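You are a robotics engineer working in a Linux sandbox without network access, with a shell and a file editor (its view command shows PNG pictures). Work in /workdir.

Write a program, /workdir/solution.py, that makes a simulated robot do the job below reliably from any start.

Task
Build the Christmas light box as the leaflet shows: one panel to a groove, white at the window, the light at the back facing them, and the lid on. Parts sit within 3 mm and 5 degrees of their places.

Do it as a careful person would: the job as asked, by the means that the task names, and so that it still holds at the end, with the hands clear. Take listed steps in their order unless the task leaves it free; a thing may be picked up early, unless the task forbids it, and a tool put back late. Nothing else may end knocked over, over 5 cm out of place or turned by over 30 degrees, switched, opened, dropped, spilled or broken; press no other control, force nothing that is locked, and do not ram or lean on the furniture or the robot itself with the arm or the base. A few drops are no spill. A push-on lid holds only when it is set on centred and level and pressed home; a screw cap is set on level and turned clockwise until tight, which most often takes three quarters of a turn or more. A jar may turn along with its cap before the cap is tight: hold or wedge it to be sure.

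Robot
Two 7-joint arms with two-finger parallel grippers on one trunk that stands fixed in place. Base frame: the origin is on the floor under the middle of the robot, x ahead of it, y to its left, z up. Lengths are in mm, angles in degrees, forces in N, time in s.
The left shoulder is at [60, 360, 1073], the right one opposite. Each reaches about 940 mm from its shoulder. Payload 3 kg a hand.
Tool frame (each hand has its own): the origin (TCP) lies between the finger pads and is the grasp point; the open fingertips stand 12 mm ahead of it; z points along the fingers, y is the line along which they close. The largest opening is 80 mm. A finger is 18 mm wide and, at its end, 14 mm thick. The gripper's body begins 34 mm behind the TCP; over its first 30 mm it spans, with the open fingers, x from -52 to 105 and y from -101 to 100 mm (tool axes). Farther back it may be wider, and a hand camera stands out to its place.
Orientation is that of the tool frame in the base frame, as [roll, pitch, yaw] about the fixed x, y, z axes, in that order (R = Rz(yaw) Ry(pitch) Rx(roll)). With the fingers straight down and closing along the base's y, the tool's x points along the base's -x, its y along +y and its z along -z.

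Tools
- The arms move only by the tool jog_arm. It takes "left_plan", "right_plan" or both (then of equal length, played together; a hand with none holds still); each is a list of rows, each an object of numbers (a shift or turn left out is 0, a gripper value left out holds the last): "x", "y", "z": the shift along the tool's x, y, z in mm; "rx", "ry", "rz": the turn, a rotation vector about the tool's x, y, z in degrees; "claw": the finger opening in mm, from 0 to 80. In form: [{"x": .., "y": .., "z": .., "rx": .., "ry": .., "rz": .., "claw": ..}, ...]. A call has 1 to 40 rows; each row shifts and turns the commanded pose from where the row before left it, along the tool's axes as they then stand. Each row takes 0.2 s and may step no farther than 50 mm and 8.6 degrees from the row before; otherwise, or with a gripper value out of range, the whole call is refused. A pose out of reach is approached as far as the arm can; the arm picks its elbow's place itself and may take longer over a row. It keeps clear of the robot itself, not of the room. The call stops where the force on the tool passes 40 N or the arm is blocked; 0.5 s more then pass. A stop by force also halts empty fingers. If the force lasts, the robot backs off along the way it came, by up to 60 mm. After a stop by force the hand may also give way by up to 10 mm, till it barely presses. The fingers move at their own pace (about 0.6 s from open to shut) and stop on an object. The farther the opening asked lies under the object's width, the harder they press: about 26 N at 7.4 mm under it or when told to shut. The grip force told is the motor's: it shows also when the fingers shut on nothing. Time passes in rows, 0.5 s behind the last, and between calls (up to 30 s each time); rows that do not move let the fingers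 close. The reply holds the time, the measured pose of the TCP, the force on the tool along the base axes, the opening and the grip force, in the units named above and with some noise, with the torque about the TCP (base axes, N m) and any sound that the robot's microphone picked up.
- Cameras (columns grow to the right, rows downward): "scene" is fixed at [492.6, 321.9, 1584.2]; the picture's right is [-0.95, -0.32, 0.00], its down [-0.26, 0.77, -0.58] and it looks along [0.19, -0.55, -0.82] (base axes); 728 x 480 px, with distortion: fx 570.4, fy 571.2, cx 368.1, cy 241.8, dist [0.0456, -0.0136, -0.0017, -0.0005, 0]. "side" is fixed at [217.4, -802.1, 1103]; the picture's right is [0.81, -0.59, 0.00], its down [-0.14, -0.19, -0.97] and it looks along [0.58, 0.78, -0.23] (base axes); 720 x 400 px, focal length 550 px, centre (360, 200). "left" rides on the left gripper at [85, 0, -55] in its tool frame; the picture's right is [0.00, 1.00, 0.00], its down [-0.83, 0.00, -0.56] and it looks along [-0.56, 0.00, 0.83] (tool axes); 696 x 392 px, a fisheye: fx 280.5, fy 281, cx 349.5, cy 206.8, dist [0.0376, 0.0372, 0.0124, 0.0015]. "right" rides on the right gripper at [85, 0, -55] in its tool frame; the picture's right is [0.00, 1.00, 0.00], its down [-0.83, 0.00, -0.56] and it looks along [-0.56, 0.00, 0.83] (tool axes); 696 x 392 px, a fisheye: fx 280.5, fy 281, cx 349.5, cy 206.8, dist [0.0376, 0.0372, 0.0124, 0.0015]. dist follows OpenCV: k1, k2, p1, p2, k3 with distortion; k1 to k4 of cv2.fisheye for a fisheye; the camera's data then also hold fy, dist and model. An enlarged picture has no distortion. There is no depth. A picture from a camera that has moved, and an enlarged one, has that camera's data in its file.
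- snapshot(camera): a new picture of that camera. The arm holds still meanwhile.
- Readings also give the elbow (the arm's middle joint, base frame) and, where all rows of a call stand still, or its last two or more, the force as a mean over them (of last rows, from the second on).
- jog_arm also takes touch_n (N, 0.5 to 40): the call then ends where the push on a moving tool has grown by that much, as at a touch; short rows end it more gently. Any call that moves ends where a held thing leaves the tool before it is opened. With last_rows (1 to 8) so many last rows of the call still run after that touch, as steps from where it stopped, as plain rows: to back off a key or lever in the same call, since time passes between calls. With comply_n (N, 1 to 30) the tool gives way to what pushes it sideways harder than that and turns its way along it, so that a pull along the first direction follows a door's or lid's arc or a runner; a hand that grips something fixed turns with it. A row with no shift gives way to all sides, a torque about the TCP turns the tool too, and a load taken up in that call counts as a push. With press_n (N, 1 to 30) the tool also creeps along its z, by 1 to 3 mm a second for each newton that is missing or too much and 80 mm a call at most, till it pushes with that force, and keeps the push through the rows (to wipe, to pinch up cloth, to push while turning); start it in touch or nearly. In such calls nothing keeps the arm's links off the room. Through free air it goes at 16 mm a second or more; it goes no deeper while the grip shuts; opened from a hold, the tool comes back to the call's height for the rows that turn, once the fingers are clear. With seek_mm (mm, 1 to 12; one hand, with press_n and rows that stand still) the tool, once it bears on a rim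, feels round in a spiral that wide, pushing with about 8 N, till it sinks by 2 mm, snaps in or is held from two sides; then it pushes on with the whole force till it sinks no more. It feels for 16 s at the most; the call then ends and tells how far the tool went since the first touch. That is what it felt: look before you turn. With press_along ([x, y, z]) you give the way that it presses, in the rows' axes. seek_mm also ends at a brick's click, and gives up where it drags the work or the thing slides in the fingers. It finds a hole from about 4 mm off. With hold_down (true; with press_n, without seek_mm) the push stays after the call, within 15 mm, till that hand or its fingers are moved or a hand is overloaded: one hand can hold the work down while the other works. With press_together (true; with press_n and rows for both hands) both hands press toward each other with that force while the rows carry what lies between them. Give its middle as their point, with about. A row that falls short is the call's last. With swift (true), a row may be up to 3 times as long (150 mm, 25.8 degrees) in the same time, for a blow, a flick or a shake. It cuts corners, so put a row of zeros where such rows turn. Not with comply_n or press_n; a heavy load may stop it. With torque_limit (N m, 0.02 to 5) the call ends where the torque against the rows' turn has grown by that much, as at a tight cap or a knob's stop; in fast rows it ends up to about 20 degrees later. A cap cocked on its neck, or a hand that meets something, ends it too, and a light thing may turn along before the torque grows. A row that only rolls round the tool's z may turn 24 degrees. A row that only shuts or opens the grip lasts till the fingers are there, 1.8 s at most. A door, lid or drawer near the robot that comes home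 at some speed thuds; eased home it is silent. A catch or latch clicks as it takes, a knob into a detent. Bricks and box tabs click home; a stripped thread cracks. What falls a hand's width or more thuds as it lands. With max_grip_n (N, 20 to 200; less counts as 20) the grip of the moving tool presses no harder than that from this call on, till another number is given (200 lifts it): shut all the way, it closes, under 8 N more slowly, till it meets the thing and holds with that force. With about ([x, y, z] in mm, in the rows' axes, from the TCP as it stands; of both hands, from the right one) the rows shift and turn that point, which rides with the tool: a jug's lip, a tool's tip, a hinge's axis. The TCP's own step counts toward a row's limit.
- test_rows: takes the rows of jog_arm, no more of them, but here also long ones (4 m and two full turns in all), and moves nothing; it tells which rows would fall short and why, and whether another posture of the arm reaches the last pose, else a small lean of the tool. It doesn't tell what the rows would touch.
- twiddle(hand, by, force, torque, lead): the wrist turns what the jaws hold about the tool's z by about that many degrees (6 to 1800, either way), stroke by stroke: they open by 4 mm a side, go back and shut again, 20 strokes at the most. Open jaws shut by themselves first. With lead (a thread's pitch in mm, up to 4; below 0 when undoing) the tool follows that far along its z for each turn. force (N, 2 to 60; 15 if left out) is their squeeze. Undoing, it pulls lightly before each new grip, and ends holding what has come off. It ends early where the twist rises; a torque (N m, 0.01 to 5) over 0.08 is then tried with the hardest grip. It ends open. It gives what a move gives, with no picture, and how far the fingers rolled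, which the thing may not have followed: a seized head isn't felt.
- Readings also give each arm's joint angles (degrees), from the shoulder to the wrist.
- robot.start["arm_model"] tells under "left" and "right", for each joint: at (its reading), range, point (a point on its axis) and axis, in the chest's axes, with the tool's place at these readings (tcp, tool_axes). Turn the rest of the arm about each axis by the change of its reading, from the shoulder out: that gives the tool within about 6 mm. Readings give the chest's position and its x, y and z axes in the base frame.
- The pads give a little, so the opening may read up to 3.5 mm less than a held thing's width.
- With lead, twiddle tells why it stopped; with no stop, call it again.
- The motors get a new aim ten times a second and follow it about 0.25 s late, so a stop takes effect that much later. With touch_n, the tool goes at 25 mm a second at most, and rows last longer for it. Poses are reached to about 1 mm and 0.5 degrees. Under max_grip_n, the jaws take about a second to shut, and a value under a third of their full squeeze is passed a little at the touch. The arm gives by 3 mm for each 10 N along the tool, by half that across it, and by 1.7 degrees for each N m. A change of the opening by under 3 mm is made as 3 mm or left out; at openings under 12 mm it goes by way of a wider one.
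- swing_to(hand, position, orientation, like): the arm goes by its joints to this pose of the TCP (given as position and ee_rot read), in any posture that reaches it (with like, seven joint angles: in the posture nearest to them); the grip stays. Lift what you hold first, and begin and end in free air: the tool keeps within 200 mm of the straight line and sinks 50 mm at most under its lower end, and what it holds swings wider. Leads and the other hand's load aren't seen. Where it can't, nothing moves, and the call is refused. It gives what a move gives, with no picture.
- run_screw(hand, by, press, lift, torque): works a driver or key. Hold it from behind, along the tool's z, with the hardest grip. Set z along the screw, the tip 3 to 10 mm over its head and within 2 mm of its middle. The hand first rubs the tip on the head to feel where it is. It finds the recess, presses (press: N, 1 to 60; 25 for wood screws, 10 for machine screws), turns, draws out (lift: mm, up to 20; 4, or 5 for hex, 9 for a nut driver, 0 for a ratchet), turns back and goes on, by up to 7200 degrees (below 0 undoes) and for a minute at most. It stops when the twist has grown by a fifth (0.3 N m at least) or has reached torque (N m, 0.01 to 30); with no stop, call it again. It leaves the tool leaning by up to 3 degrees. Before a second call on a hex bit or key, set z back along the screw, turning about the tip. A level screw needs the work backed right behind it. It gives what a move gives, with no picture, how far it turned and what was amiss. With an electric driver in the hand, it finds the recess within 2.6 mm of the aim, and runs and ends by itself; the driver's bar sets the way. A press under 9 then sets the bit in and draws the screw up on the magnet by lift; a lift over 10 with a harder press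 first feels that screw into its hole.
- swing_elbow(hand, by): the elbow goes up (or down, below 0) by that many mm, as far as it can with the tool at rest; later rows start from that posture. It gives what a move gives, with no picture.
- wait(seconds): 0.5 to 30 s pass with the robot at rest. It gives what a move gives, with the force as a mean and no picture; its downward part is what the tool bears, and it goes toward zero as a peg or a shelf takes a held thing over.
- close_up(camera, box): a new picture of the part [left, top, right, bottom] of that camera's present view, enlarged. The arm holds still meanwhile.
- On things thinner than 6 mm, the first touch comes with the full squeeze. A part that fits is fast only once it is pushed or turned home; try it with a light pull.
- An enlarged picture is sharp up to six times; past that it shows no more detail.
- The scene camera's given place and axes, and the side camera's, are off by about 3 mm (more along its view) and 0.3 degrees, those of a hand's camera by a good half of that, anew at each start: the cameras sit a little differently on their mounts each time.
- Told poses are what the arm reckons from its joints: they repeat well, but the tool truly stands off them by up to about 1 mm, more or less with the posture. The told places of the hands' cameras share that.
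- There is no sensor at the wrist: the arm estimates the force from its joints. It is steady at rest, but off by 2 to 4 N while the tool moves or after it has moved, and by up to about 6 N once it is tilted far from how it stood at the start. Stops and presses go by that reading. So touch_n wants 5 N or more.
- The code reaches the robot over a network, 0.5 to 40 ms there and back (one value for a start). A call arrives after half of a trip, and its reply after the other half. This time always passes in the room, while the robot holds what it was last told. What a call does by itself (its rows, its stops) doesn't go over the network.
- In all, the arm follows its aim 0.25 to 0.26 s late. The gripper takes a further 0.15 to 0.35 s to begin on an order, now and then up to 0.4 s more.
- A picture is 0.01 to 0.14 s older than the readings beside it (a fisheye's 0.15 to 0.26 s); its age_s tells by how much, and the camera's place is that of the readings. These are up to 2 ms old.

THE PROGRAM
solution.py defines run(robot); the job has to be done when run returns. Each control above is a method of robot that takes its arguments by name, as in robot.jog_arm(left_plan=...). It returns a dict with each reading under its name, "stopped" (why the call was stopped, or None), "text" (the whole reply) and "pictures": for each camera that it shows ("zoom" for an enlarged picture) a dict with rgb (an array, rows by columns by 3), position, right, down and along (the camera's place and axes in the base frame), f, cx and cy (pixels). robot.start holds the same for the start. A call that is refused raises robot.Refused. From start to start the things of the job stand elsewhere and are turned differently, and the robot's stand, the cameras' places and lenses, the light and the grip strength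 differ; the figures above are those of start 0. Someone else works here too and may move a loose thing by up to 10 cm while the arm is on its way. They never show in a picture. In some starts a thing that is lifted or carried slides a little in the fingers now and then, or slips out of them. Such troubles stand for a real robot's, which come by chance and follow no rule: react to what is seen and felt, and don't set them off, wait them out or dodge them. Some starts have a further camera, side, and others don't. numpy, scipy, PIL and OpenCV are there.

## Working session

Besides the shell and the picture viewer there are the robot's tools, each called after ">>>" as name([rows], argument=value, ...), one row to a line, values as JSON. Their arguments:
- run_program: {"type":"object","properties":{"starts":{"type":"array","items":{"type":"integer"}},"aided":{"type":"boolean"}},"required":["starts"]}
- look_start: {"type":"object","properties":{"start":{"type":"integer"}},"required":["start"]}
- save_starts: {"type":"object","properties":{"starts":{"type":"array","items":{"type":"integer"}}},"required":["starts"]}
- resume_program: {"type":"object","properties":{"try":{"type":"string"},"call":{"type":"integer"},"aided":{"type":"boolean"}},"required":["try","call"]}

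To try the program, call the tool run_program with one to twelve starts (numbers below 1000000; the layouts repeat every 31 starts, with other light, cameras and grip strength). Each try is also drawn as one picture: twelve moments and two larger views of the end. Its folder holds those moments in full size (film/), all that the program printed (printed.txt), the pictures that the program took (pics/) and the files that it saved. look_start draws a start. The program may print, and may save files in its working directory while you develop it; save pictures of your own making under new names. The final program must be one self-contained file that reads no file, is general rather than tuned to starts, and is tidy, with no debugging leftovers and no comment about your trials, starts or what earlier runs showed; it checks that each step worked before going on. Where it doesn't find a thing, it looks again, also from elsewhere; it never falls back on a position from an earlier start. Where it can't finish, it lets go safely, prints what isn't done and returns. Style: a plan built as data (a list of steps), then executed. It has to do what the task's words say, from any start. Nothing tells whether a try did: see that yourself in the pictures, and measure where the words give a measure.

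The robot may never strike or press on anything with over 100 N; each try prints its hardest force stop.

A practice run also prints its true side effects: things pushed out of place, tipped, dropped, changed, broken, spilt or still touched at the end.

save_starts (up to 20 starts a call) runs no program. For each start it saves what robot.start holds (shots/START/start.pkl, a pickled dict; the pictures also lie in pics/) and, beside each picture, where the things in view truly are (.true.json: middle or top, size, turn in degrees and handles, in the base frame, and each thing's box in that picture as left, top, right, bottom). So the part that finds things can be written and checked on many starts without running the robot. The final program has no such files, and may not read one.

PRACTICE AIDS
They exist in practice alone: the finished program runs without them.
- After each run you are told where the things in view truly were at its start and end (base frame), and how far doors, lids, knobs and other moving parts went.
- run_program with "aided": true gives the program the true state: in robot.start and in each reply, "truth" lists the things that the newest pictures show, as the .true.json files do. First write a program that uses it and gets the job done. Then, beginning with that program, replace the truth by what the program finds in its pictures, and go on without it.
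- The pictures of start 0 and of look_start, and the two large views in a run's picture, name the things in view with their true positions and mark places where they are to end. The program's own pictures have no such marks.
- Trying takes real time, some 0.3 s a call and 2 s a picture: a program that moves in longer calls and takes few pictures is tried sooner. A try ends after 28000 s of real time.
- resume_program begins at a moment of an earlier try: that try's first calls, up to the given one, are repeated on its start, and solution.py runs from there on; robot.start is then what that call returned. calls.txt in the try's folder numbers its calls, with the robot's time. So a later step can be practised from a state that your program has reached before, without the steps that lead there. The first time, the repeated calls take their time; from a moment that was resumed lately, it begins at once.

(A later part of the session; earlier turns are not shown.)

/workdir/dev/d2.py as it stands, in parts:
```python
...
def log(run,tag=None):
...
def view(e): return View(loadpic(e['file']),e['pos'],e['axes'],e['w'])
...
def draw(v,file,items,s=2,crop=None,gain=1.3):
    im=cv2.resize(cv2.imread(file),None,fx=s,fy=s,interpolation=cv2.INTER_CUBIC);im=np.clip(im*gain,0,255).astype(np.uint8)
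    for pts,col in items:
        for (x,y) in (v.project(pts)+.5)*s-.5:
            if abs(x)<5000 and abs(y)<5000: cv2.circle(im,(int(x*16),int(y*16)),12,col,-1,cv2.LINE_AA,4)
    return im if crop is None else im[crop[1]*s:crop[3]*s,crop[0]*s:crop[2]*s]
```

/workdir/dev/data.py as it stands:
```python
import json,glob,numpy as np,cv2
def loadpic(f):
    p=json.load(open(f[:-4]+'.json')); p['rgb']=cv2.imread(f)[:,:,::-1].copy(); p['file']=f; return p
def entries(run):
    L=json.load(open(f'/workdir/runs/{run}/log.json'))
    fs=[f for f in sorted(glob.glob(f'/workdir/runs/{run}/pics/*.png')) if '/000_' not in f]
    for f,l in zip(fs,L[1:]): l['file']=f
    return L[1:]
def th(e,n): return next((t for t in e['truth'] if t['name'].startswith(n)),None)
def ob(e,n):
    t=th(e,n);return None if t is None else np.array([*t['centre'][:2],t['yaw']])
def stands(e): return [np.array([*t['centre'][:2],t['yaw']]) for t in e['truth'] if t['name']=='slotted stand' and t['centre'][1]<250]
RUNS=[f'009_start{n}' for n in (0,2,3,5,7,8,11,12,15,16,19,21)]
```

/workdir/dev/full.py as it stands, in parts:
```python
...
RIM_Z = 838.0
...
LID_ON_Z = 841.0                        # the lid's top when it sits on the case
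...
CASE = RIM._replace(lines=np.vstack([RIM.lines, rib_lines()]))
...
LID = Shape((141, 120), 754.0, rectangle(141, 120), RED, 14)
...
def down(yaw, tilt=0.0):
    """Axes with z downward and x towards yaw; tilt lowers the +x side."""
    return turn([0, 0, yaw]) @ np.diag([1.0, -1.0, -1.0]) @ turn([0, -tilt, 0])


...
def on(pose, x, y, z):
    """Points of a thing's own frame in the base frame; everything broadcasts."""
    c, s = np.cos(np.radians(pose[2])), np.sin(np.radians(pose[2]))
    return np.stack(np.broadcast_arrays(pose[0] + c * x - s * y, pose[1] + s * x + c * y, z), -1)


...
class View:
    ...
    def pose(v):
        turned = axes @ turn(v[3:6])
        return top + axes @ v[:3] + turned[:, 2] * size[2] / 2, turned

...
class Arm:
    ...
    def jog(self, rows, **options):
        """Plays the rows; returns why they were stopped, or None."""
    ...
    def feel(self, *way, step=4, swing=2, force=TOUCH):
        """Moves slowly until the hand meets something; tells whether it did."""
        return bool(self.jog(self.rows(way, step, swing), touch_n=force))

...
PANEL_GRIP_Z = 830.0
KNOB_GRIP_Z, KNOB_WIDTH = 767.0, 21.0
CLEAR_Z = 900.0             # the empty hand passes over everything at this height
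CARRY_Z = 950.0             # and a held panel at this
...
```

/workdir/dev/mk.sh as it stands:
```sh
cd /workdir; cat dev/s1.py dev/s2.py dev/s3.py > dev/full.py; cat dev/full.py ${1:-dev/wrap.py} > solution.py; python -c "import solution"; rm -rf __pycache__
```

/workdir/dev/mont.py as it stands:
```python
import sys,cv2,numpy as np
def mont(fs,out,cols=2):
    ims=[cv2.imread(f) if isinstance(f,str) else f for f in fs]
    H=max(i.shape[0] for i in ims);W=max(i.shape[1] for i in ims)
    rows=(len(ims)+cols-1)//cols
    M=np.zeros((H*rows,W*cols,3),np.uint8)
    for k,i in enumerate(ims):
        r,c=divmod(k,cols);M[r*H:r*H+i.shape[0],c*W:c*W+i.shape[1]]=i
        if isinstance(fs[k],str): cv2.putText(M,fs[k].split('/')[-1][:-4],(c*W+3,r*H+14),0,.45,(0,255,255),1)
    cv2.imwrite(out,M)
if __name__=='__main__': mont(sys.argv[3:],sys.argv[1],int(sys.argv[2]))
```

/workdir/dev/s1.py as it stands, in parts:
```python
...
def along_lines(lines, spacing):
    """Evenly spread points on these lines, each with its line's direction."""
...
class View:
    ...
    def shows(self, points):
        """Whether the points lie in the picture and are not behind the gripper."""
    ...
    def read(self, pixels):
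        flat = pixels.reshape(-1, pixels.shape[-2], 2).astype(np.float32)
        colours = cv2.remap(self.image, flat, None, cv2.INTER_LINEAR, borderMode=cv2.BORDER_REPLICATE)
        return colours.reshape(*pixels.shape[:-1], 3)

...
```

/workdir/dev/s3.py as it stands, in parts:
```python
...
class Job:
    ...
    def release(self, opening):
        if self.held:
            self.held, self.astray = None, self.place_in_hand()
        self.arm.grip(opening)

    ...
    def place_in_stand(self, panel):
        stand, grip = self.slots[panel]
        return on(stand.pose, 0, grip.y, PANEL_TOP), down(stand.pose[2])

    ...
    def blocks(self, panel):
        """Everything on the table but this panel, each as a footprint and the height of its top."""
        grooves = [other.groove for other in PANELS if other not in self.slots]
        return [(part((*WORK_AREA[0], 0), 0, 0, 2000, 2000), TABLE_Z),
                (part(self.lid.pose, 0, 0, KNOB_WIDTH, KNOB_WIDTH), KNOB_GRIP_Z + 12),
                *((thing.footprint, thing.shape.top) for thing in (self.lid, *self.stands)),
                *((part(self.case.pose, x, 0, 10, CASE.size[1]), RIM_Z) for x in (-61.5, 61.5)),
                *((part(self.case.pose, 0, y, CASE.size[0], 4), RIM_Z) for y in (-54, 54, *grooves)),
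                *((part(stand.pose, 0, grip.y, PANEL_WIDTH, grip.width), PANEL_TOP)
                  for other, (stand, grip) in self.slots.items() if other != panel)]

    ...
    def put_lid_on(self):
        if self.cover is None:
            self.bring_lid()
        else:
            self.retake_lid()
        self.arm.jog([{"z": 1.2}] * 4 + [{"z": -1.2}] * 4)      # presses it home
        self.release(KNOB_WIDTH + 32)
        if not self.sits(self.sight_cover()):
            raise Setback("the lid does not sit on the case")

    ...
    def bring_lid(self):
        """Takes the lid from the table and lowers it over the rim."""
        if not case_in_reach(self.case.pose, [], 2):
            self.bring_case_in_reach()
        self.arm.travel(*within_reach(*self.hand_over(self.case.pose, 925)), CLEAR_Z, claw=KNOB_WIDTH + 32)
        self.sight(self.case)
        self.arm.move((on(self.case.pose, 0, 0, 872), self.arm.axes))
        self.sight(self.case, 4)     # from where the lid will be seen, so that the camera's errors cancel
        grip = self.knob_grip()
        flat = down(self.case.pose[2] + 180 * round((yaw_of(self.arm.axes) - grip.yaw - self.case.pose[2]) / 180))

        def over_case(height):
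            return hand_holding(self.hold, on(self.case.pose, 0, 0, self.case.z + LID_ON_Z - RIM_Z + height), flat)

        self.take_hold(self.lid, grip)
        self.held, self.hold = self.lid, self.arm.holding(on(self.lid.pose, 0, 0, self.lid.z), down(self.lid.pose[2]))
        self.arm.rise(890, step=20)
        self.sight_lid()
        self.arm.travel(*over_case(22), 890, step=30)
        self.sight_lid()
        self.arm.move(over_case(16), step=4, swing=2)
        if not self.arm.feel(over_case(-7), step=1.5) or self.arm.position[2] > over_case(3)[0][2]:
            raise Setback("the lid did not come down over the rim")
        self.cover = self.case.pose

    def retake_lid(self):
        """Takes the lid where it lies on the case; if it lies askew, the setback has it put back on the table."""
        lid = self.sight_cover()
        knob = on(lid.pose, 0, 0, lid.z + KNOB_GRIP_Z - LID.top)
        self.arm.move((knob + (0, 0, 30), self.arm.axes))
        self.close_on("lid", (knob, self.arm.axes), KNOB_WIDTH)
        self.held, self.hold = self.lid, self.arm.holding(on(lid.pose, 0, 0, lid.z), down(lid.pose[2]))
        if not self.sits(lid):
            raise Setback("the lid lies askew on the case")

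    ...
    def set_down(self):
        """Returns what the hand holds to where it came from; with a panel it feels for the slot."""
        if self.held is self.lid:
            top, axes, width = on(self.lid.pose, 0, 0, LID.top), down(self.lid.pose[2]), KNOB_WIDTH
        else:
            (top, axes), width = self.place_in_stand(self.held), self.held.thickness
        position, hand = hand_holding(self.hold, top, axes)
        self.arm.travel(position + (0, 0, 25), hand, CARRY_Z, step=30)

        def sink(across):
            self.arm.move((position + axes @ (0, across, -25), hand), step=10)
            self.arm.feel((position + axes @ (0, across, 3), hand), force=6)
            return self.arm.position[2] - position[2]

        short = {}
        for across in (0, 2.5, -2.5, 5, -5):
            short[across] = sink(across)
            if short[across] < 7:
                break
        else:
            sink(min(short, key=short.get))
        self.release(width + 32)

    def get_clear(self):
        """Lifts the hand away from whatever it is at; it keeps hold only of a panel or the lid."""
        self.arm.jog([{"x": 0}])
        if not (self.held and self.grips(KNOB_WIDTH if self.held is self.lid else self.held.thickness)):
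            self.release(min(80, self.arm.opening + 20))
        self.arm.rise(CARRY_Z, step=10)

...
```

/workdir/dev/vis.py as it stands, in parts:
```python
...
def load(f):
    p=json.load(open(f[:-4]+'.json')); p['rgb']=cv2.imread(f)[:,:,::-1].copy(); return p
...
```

```bash
cd /workdir/dev; cat > t29.py <<'E'
from d2 import *
L=log('020_start165');e=next(e for e in L if e['tag']=='track' and e['call']==18);v=view(e)
pts=along_lines(CASE.lines,2)[0];P=on(e['got'],*pts.T,e['z']);sh=v.shows(P)
cv2.imwrite('/tmp/a.png',draw(v,e['file'],[(P[sh],(0,255,0)),(P[~sh],(0,0,255))],s=2))
# when were things moved by someone else?
for r in sorted(glob.glob('/workdir/runs/0[12]*_*')):
    try: L=json.load(open(r+'/log.json'))
    except Exception: continue
    notes=open(r+'/notes.txt').read().split('\n');plans=[(int(n.split()[0]),n) for n in notes if ' plan ' in n or 'push the' in n or 'put the lid' in n]
    last={}
    for e in L:
        for t in e['truth']:
            n=t['name']
            if n=='slotted stand': n=('left' if t['centre'][1]>-170 else 'right')+' stand'
            n={'light box case':'case','red light box lid':'lid'}.get(n,n)
            if n not in('case','lid','left stand','right stand'): continue
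            p=np.array([*t['centre'][:2],t['yaw']])
            if n in last and np.linalg.norm((p-last[n][0])[:2])>14:
                own=any(last[n][1]-8<=c<=e['call'] and (n in s) for c,s in plans) or (n=='lid' and any('put the lid' in s and c<e['call'] for c,s in plans))
                if not own or r.endswith('165'): print(r[14:],n,last[n][1],e['call'],p-last[n][0])
            if n not in last or np.any(p!=last[n][0]) or True: last[n]=(p,e['call'])
E
python t29.py | head -60
cat > ../solution.py <<'E'
def show(tag, r):
    print(tag, r['time'], r['right_position'], r['right_ee_rot'], 'F', r['right_contact_force'], r['right_width'], r['right_joint angles'], (r.get('stopped') or '')[:90])
    print('   ', [l for l in r['text'].split('\n') if not l.startswith(('left', 'right', 'time', 'chest', 'stopped'))])
def run(robot):
    show('start', robot.start)
    for k in range(4): show('down', robot.jog_arm(right_plan=[{"z": 1.0}], touch_n=8))
    print(robot.start.get('arm_model'))
E
python - <<'E'
import json
L=json.load(open('/workdir/runs/020_start167/log.json'))
for e in L:
    if e['tag']=='look' and 215<e['call']<270: print(e['call'],[round(x,1) for x in e['pos']],[round(x,3) for x in e['axes'][0]+e['axes'][1]])
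E
```

```text
010_start37 case 27 34 [-51. -13. -20.]
012_start11 case 27 34 [-52. -10.  20.]
012_start19 case 25 32 [-44.  -9.  -5.]
012_start6 case 25 32 [-49.  -6. -20.]
014_start47 case 25 32 [-35.  -4. -11.]
016_start98 lid 18 25 [-37.  17.  -3.]
017_start104 case 27 34 [-50. -17.  20.]
017_start108 case 27 34 [-45.  -2. -20.]
018_start130 case 25 32 [-49.  -4. -20.]
018_start135 case 27 34 [-50. -17.  20.]
018_start139 case 27 34 [-45.   0. -20.]
018_start140 case 25 32 [-28.  -7. -15.]
018_start143 case 46 53 [-41.  -9.  -5.]
020_start161 case 27 34 [-48. -17. -20.]
020_start165 case 16 18 [53. 14.  4.]
020_start165 case 40 47 [-52.   4. -20.]
020_start165 lid 259 261 [155.  38.  -2.]
020_start170 case 27 34 [-46.   2. -20.]
020_start171 case 27 34 [-29.  -9. -15.]
217 [834.9, -204.4, 934.9] [-0.412, -0.909, 0.07, -0.895, 0.418, 0.155]
219 [795.8, -187.4, 925.8] [-0.589, -0.808, 0.005, -0.808, 0.589, -0.006]
221 [795.2, -186.7, 871.0] [-0.589, -0.808, -0.0, -0.808, 0.589, 0.0]
223 [615.3, -183.1, 827.0] [-1.0, -0.0, 0.002, -0.0, 1.0, 0.002]
228 [615.6, -183.7, 890.5] [-1.0, -0.002, -0.002, -0.002, 1.0, -0.0]
230 [795.8, -187.6, 876.5] [-0.586, -0.81, -0.001, -0.81, 0.586, 0.005]
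242 [611.0, -335.2, 1100.3] [-0.949, 0.001, -0.316, 0.002, 1.0, -0.001]
244 [610.3, -125.3, 1099.7] [-0.951, 0.002, -0.311, 0.002, 1.0, 0.002]
246 [589.1, 75.0, 1099.0] [-0.952, 0.003, -0.306, 0.003, 1.0, -0.001]
248 [690.3, 65.0, 1080.3] [-1.0, -0.005, 0.002, -0.005, 1.0, -0.002]
250 [720.0, -124.4, 1080.2] [-1.0, 0.002, 0.003, 0.002, 1.0, -0.0]
252 [720.5, -335.3, 1079.6] [-1.0, 0.002, -0.003, 0.002, 1.0, 0.003]
254 [793.5, -186.0, 924.5] [-0.586, -0.81, -0.001, -0.81, 0.586, 0.001]
256 [795.7, -187.2, 871.7] [-0.586, -0.81, -0.001, -0.81, 0.586, 0.001]
258 [614.2, -184.3, 827.5] [-1.0, -0.002, 0.002, -0.002, 1.0, -0.002]
263 [614.9, -184.2, 889.9] [-1.0, 0.007, -0.0, 0.007, 1.0, -0.002]
265 [795.1, -187.0, 875.2] [-0.589, -0.808, -0.004, -0.808, 0.589, 0.003]
```

View /tmp/a.png

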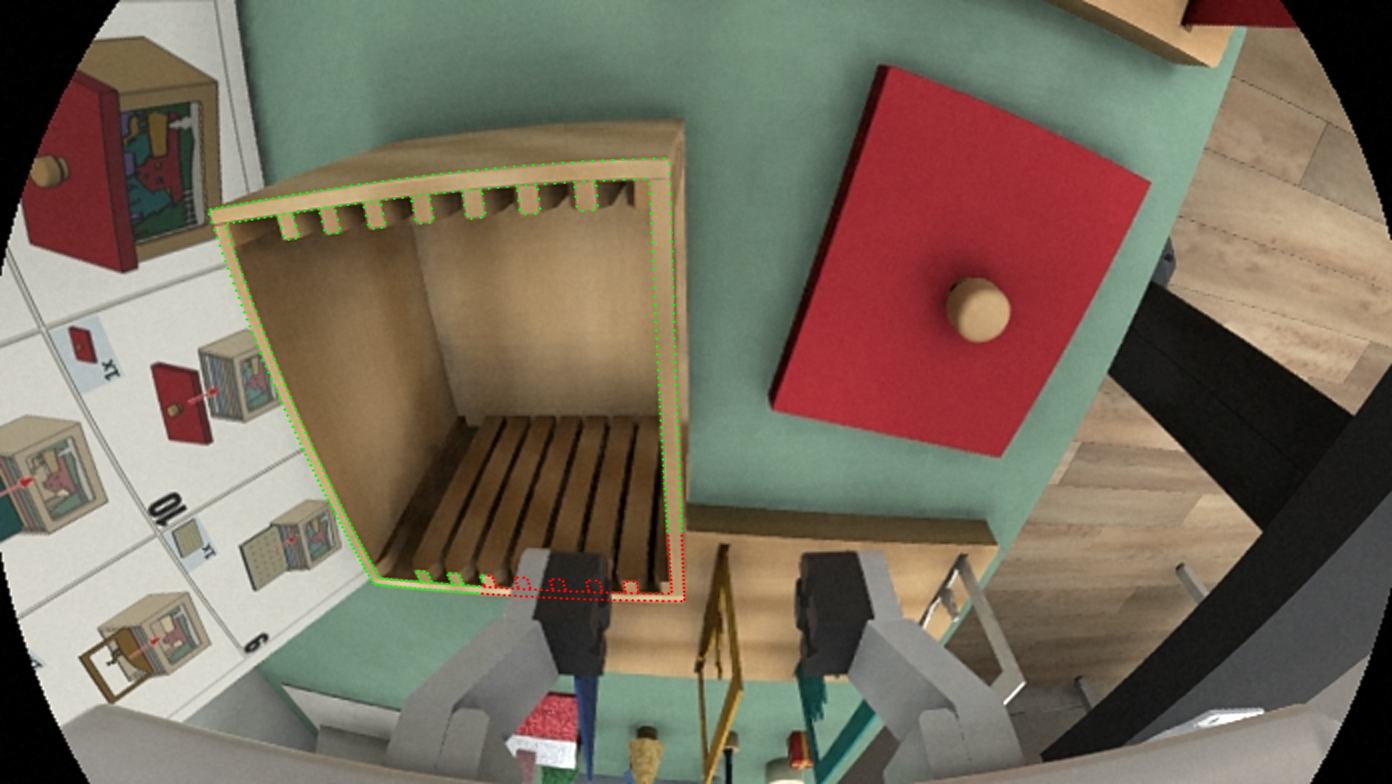

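>>> resume_program(try="020_start167", call=232)

```text
start 167: the program ran to its end; ended at 249 s after 4 calls; force stops 0; side effects: lbox lid is still touched; picture: runs/023_start167/film.png
truly, at the start (base frame, mm): light box case middle [799.0, -182.0, 789.0], turned -115.0 degrees; white snowman panel middle [606.0, 12.0, 793.0], turned -89.0 degrees; green fir panel middle [784.0, -358.0, 793.0], turned -91.0 degrees; red cottage panel middle [652.0, -355.0, 793.0], turned -91.0 degrees; gold deer panel middle [738.0, 16.0, 793.0], turned -89.0 degrees; teal forest panel middle [672.0, 14.0, 793.0], turned -89.0 degrees; purple mountain panel middle [718.0, -357.0, 793.0], turned -91.0 degrees; blue sky panel middle [804.0, 17.0, 793.0], turned -89.0 degrees; light panel middle [852.0, -360.0, 793.0], turned -91.0 degrees; red light box lid middle [617.0, -183.0, 757.0], turned 11.0 degrees; model lamp post middle [675.0, 230.0, 775.0], turned -90.0 degrees; tiny present middle [610.0, 230.0, 754.0], turned -90.0 degrees; gold tree middle [745.0, 230.0, 777.0], turned -90.0 degrees; slotted stand middle [708.0, 15.0, 750.0], turned -89.0 degrees; snowman figure middle [680.0, 305.0, 770.0], turned -90.0 degrees; battery tea light middle [610.0, 300.0, 760.0], turned -90.0 degrees
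truly, at the end (base frame, mm): light box case middle [797.0, -186.0, 789.0], turned -115.0 degrees; white snowman panel middle [756.0, -166.0, 791.0], turned -115.0 degrees; green fir panel middle [767.0, -171.0, 791.0], turned -115.0 degrees; red cottage panel middle [778.0, -177.0, 791.0], turned -115.0 degrees; gold deer panel middle [789.0, -182.0, 791.0], turned -115.0 degrees; teal forest panel middle [799.0, -186.0, 791.0], turned -115.0 degrees; purple mountain panel middle [811.0, -191.0, 791.0], turned -115.0 degrees; blue sky panel middle [821.0, -197.0, 791.0], turned -115.0 degrees; light panel middle [837.0, -204.0, 791.0], turned -115.0 degrees; red light box lid middle [797.0, -186.0, 844.0], turned 65.0 degrees; slotted stand middle [753.0, -357.0, 750.0], turned -91.0 degrees; light box leaflet middle [995.0, -80.0, 873.0], turned -91.0 degrees; slotted stand middle [676.0, 13.0, 750.0], turned -89.0 degrees; red roof middle [840.0, 215.0, 774.0], turned -90.0 degrees; gold tree middle [745.0, 230.0, 777.0], turned -90.0 degrees; model lamp post middle [675.0, 230.0, 775.0], turned -90.0 degrees
start 245.7 [796.1, -186.7, 853.6] [180.0, 0.1, -125.8] F [1.7, -0.1, 7.1] 20.8 [5.9, 53.1, 10.8, 70.3, -10.1, 57.4, -36.3] 
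    []
down 246.4 [796.1, -186.7, 853.6] [180.0, 0.2, -125.8] F [0.7, -0.1, 8.9] 20.8 [5.9, 53.1, 10.8, 70.3, -10.1, 57.4, -36.3] 
    []
down 247.2 [796.2, -186.7, 853.6] [180.0, 0.2, -125.8] F [-0.3, -0.3, 10.5] 20.8 [5.9, 53.1, 10.8, 70.4, -10.1, 57.3, -36.3] 
    []
down 247.9 [796.2, -186.7, 853.6] [180.0, 0.3, -125.8] F [-0.9, -1.0, 12.1] 20.8 [5.9, 53.1, 10.8, 70.4, -10.1, 57.3, -36.3] 
    []
down 248.6 [796.2, -186.7, 853.6] [180.0, 0.3, -125.8] F [-1.9, -0.8, 13.9] 20.8 [5.8, 53.1, 10.8, 70.4, -10.1, 57.2, -36.3] 
    []
{'left': {'at': [19.17, 9.3, 4.71, 101.44, -0.83, 69.35, 24.11], 'range': [[-164.0, 164.0], [-99.0, 99.0], [-164.0, 164.0], [6.0, 174.0], [-164.0, 164.0], [-33.0, 179.0], [-209.0, 119.0]], 'point': [[60.0, 360.0, 0.0], [60.0, 360.0, 0.0], [108.2, 343.2, 311.8], [182.7, 310.2, 298.6], [537.6, 152.6, 240.0], [537.6, 152.6, 240.0], [617.9, 116.8, 132.9]], 'axis': [[0.0, 0.0, -1.0], [0.3284, 0.9445, 0.0], [-0.1527, 0.0531, -0.9869], [0.4038, 0.9148, -0.0133], [-0.8538, 0.382, 0.3536], [0.4085, 0.9128, 0.0002], [0.0008, -0.0006, 1.0]], 'slides': [False, False, False, False, False, False, False], 'tcp': [617.8, 116.8, 32.9], 'tool_axes': [[-1.0, 0.0, 0.0008], [0.0, 1.0, 0.0006], [-0.0008, 0.0006, -1.0]]}, 'right': {'at': [-1.21, -39.09, -1.07, 150.63, -0.7, 68.49, -1.78], 'range': [[-164.0, 164.0], [-99.0, 99.0], [-164.0, 164.0], [6.0, 174.0], [-164.0, 164.0], [-33.0, 179.0], [-209.0, 119.0]], 'point': [[60.0, -360.0, 0.0], [60.0, -360.0, 0.0], [-139.2, -355.8, 245.3], [-75.2, -358.7, 297.3], [312.0, -371.7, 233.0], [312.0, -371.7, 233.0], [399.9, -374.4, 125.9]], 'axis': [[0.0, 0.0, 1.0], [0.0211, 0.9998, 0.0], [-0.6303, 0.0133, 0.7762], [0.0356, 0.9993, 0.0118], [0.9297, -0.0288, -0.3673], [0.0312, 0.9995, 0.0005], [-0.0007, 0.0005, -1.0]], 'slides':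 [False, False, False, False, False, False, False], 'tcp': [399.8, -374.4, 25.9], 'tool_axes': [[-1.0, 0.0001, 0.0007], [0.0001, 1.0, 0.0005], [-0.0007, 0.0005, -1.0]]}}
```

```bash
cd /workdir/dev; python - <<'E'
def sub(f,old,new):
    s=open(f).read(); assert s.count(old)==1,(old,s.count(old)); open(f,'w').write(s.replace(old,new))
sub('s2.py',"KNOB_GRIP_Z, KNOB_WIDTH = 767.0, 21.0\n","KNOB_GRIP_Z = 770.0         # the fingertips stay off the lid's top\nKNOB_WIDTH, KNOB_TOP = 21.0, 779.0\n")
sub('s3.py',"KNOB_WIDTH, KNOB_WIDTH), KNOB_GRIP_Z + 12)","KNOB_WIDTH, KNOB_WIDTH), KNOB_TOP)")
sub('s3.py',"""        self.arm.jog([{"z": 1.2}] * 4 + [{"z": -1.2}] * 4)      # presses it home
        self.release(KNOB_WIDTH + 32)
""","""        self.arm.jog([{"z": 1.2}] * 4 + [{"z": -1.2}] * 5)      # presses it home and eases off
        self.release(KNOB_WIDTH + 8)
""")
sub('s3.py',"self.arm.feel(over_case(-7), step=1.5)","self.arm.feel(over_case(-13), step=1.5)")
sub('s3.py',"knob = on(lid.pose, 0, 0, lid.z + KNOB_GRIP_Z - LID.top)","knob = on(lid.pose, 0, 0, max(lid.z - self.case.z + RIM_Z, LID_ON_Z) + KNOB_GRIP_Z - LID.top)")
sub('s3.py',"""            top, axes, width = on(self.lid.pose, 0, 0, LID.top), down(self.lid.pose[2]), KNOB_WIDTH
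        else:
            (top, axes), width = self.place_in_stand(self.held), self.held.thickness
""","""            top, axes, opening = on(self.lid.pose, 0, 0, LID.top), down(self.lid.pose[2]), KNOB_WIDTH + 8
        else:
            (top, axes), opening = self.place_in_stand(self.held), self.held.thickness + 32
""")
sub('s3.py',"self.release(width + 32)","self.release(opening)")
E
cd ..; sh dev/mk.sh; awk 'length>120' dev/full.py; grep -n "KNOB" dev/full.py
```

```text
649:KNOB_GRIP_Z = 770.0         # the fingertips stay off the lid's top
650:KNOB_WIDTH, KNOB_TOP = 21.0, 779.0
933:        return Grip(0, 0, KNOB_GRIP_Z, max(range(105, 286, 15), key=merit) - self.lid.pose[2], 0, KNOB_WIDTH)
1108:                (part(self.lid.pose, 0, 0, KNOB_WIDTH, KNOB_WIDTH), KNOB_TOP),
1123:        self.release(KNOB_WIDTH + 8)
1135:        self.arm.travel(*within_reach(*self.hand_over(self.case.pose, 925)), CLEAR_Z, claw=KNOB_WIDTH + 32)
1159:        knob = on(lid.pose, 0, 0, max(lid.z - self.case.z + RIM_Z, LID_ON_Z) + KNOB_GRIP_Z - LID.top)
1161:        self.close_on("lid", (knob, self.arm.axes), KNOB_WIDTH)
1177:        self.arm.travel(*within_reach(*self.hand_over(self.cover, 930)), CLEAR_Z, claw=KNOB_WIDTH + 32)
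1192:            top, axes, opening = on(self.lid.pose, 0, 0, LID.top), down(self.lid.pose[2]), KNOB_WIDTH + 8
1215:        if not (self.held and self.grips(KNOB_WIDTH if self.held is self.lid else self.held.thickness)):
```

```bash
cd /workdir/dev; python - <<'E'
def sub(f,old,new):
    s=open(f).read(); assert s.count(old)==1,(old,s.count(old)); open(f,'w').write(s.replace(old,new))
sub('s3.py',"""        self.arm.jog([{"x": 0}])
        if not (self.held""","""        self.arm.jog([{"z": -3}])
        if not (self.held""")
E
cat inject.py; cd ..; sh dev/mk.sh
```

```text
# ---- practice: emulate slips by opening the fingers in mid-carry
_I = dict(done=set(), rng=None, mode=None)
_jog = Arm.jog
def _jog2(self, rows, **options):
    job = _S['job']
    if _I['rng'] is None: _I['rng'] = np.random.default_rng(int(abs(self.robot.start['left_position'][0] * 10 + self.robot.start['right_position'][1] * 70)))
    rng, held = _I['rng'], job.held
    if held and _I['mode'] and held.name not in _I['done']:
        _I['done'].add(held.name)
        n = len(rows) - 1
        k = n if rng.random() < (0.35 if held is job.lid else 0.55) else int(round(n * rng.uniform(0.7, 1)))
        if held is job.lid or rng.random() < _P:
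            _jog(self, rows[:k] + [{'x': 0}], **options)
            w = KNOB_WIDTH if held is job.lid else held.thickness
            _jog(self, [{'claw': w + 10}] + [{'x': 0}] * 3); _note('INJECT', held.name, k, n, self.position)
            return 'injected slip'
    return _jog(self, rows, **options)
Arm.jog = _jog2
_tr = Arm.travel
def _tr2(self, position, axes, height, step=40, claw=None):
    _I['mode'] = step == 30
    try: return _tr(self, position, axes, height, step, claw)
    finally: _I['mode'] = None
Arm.travel = _tr2
_P = 0.6
```

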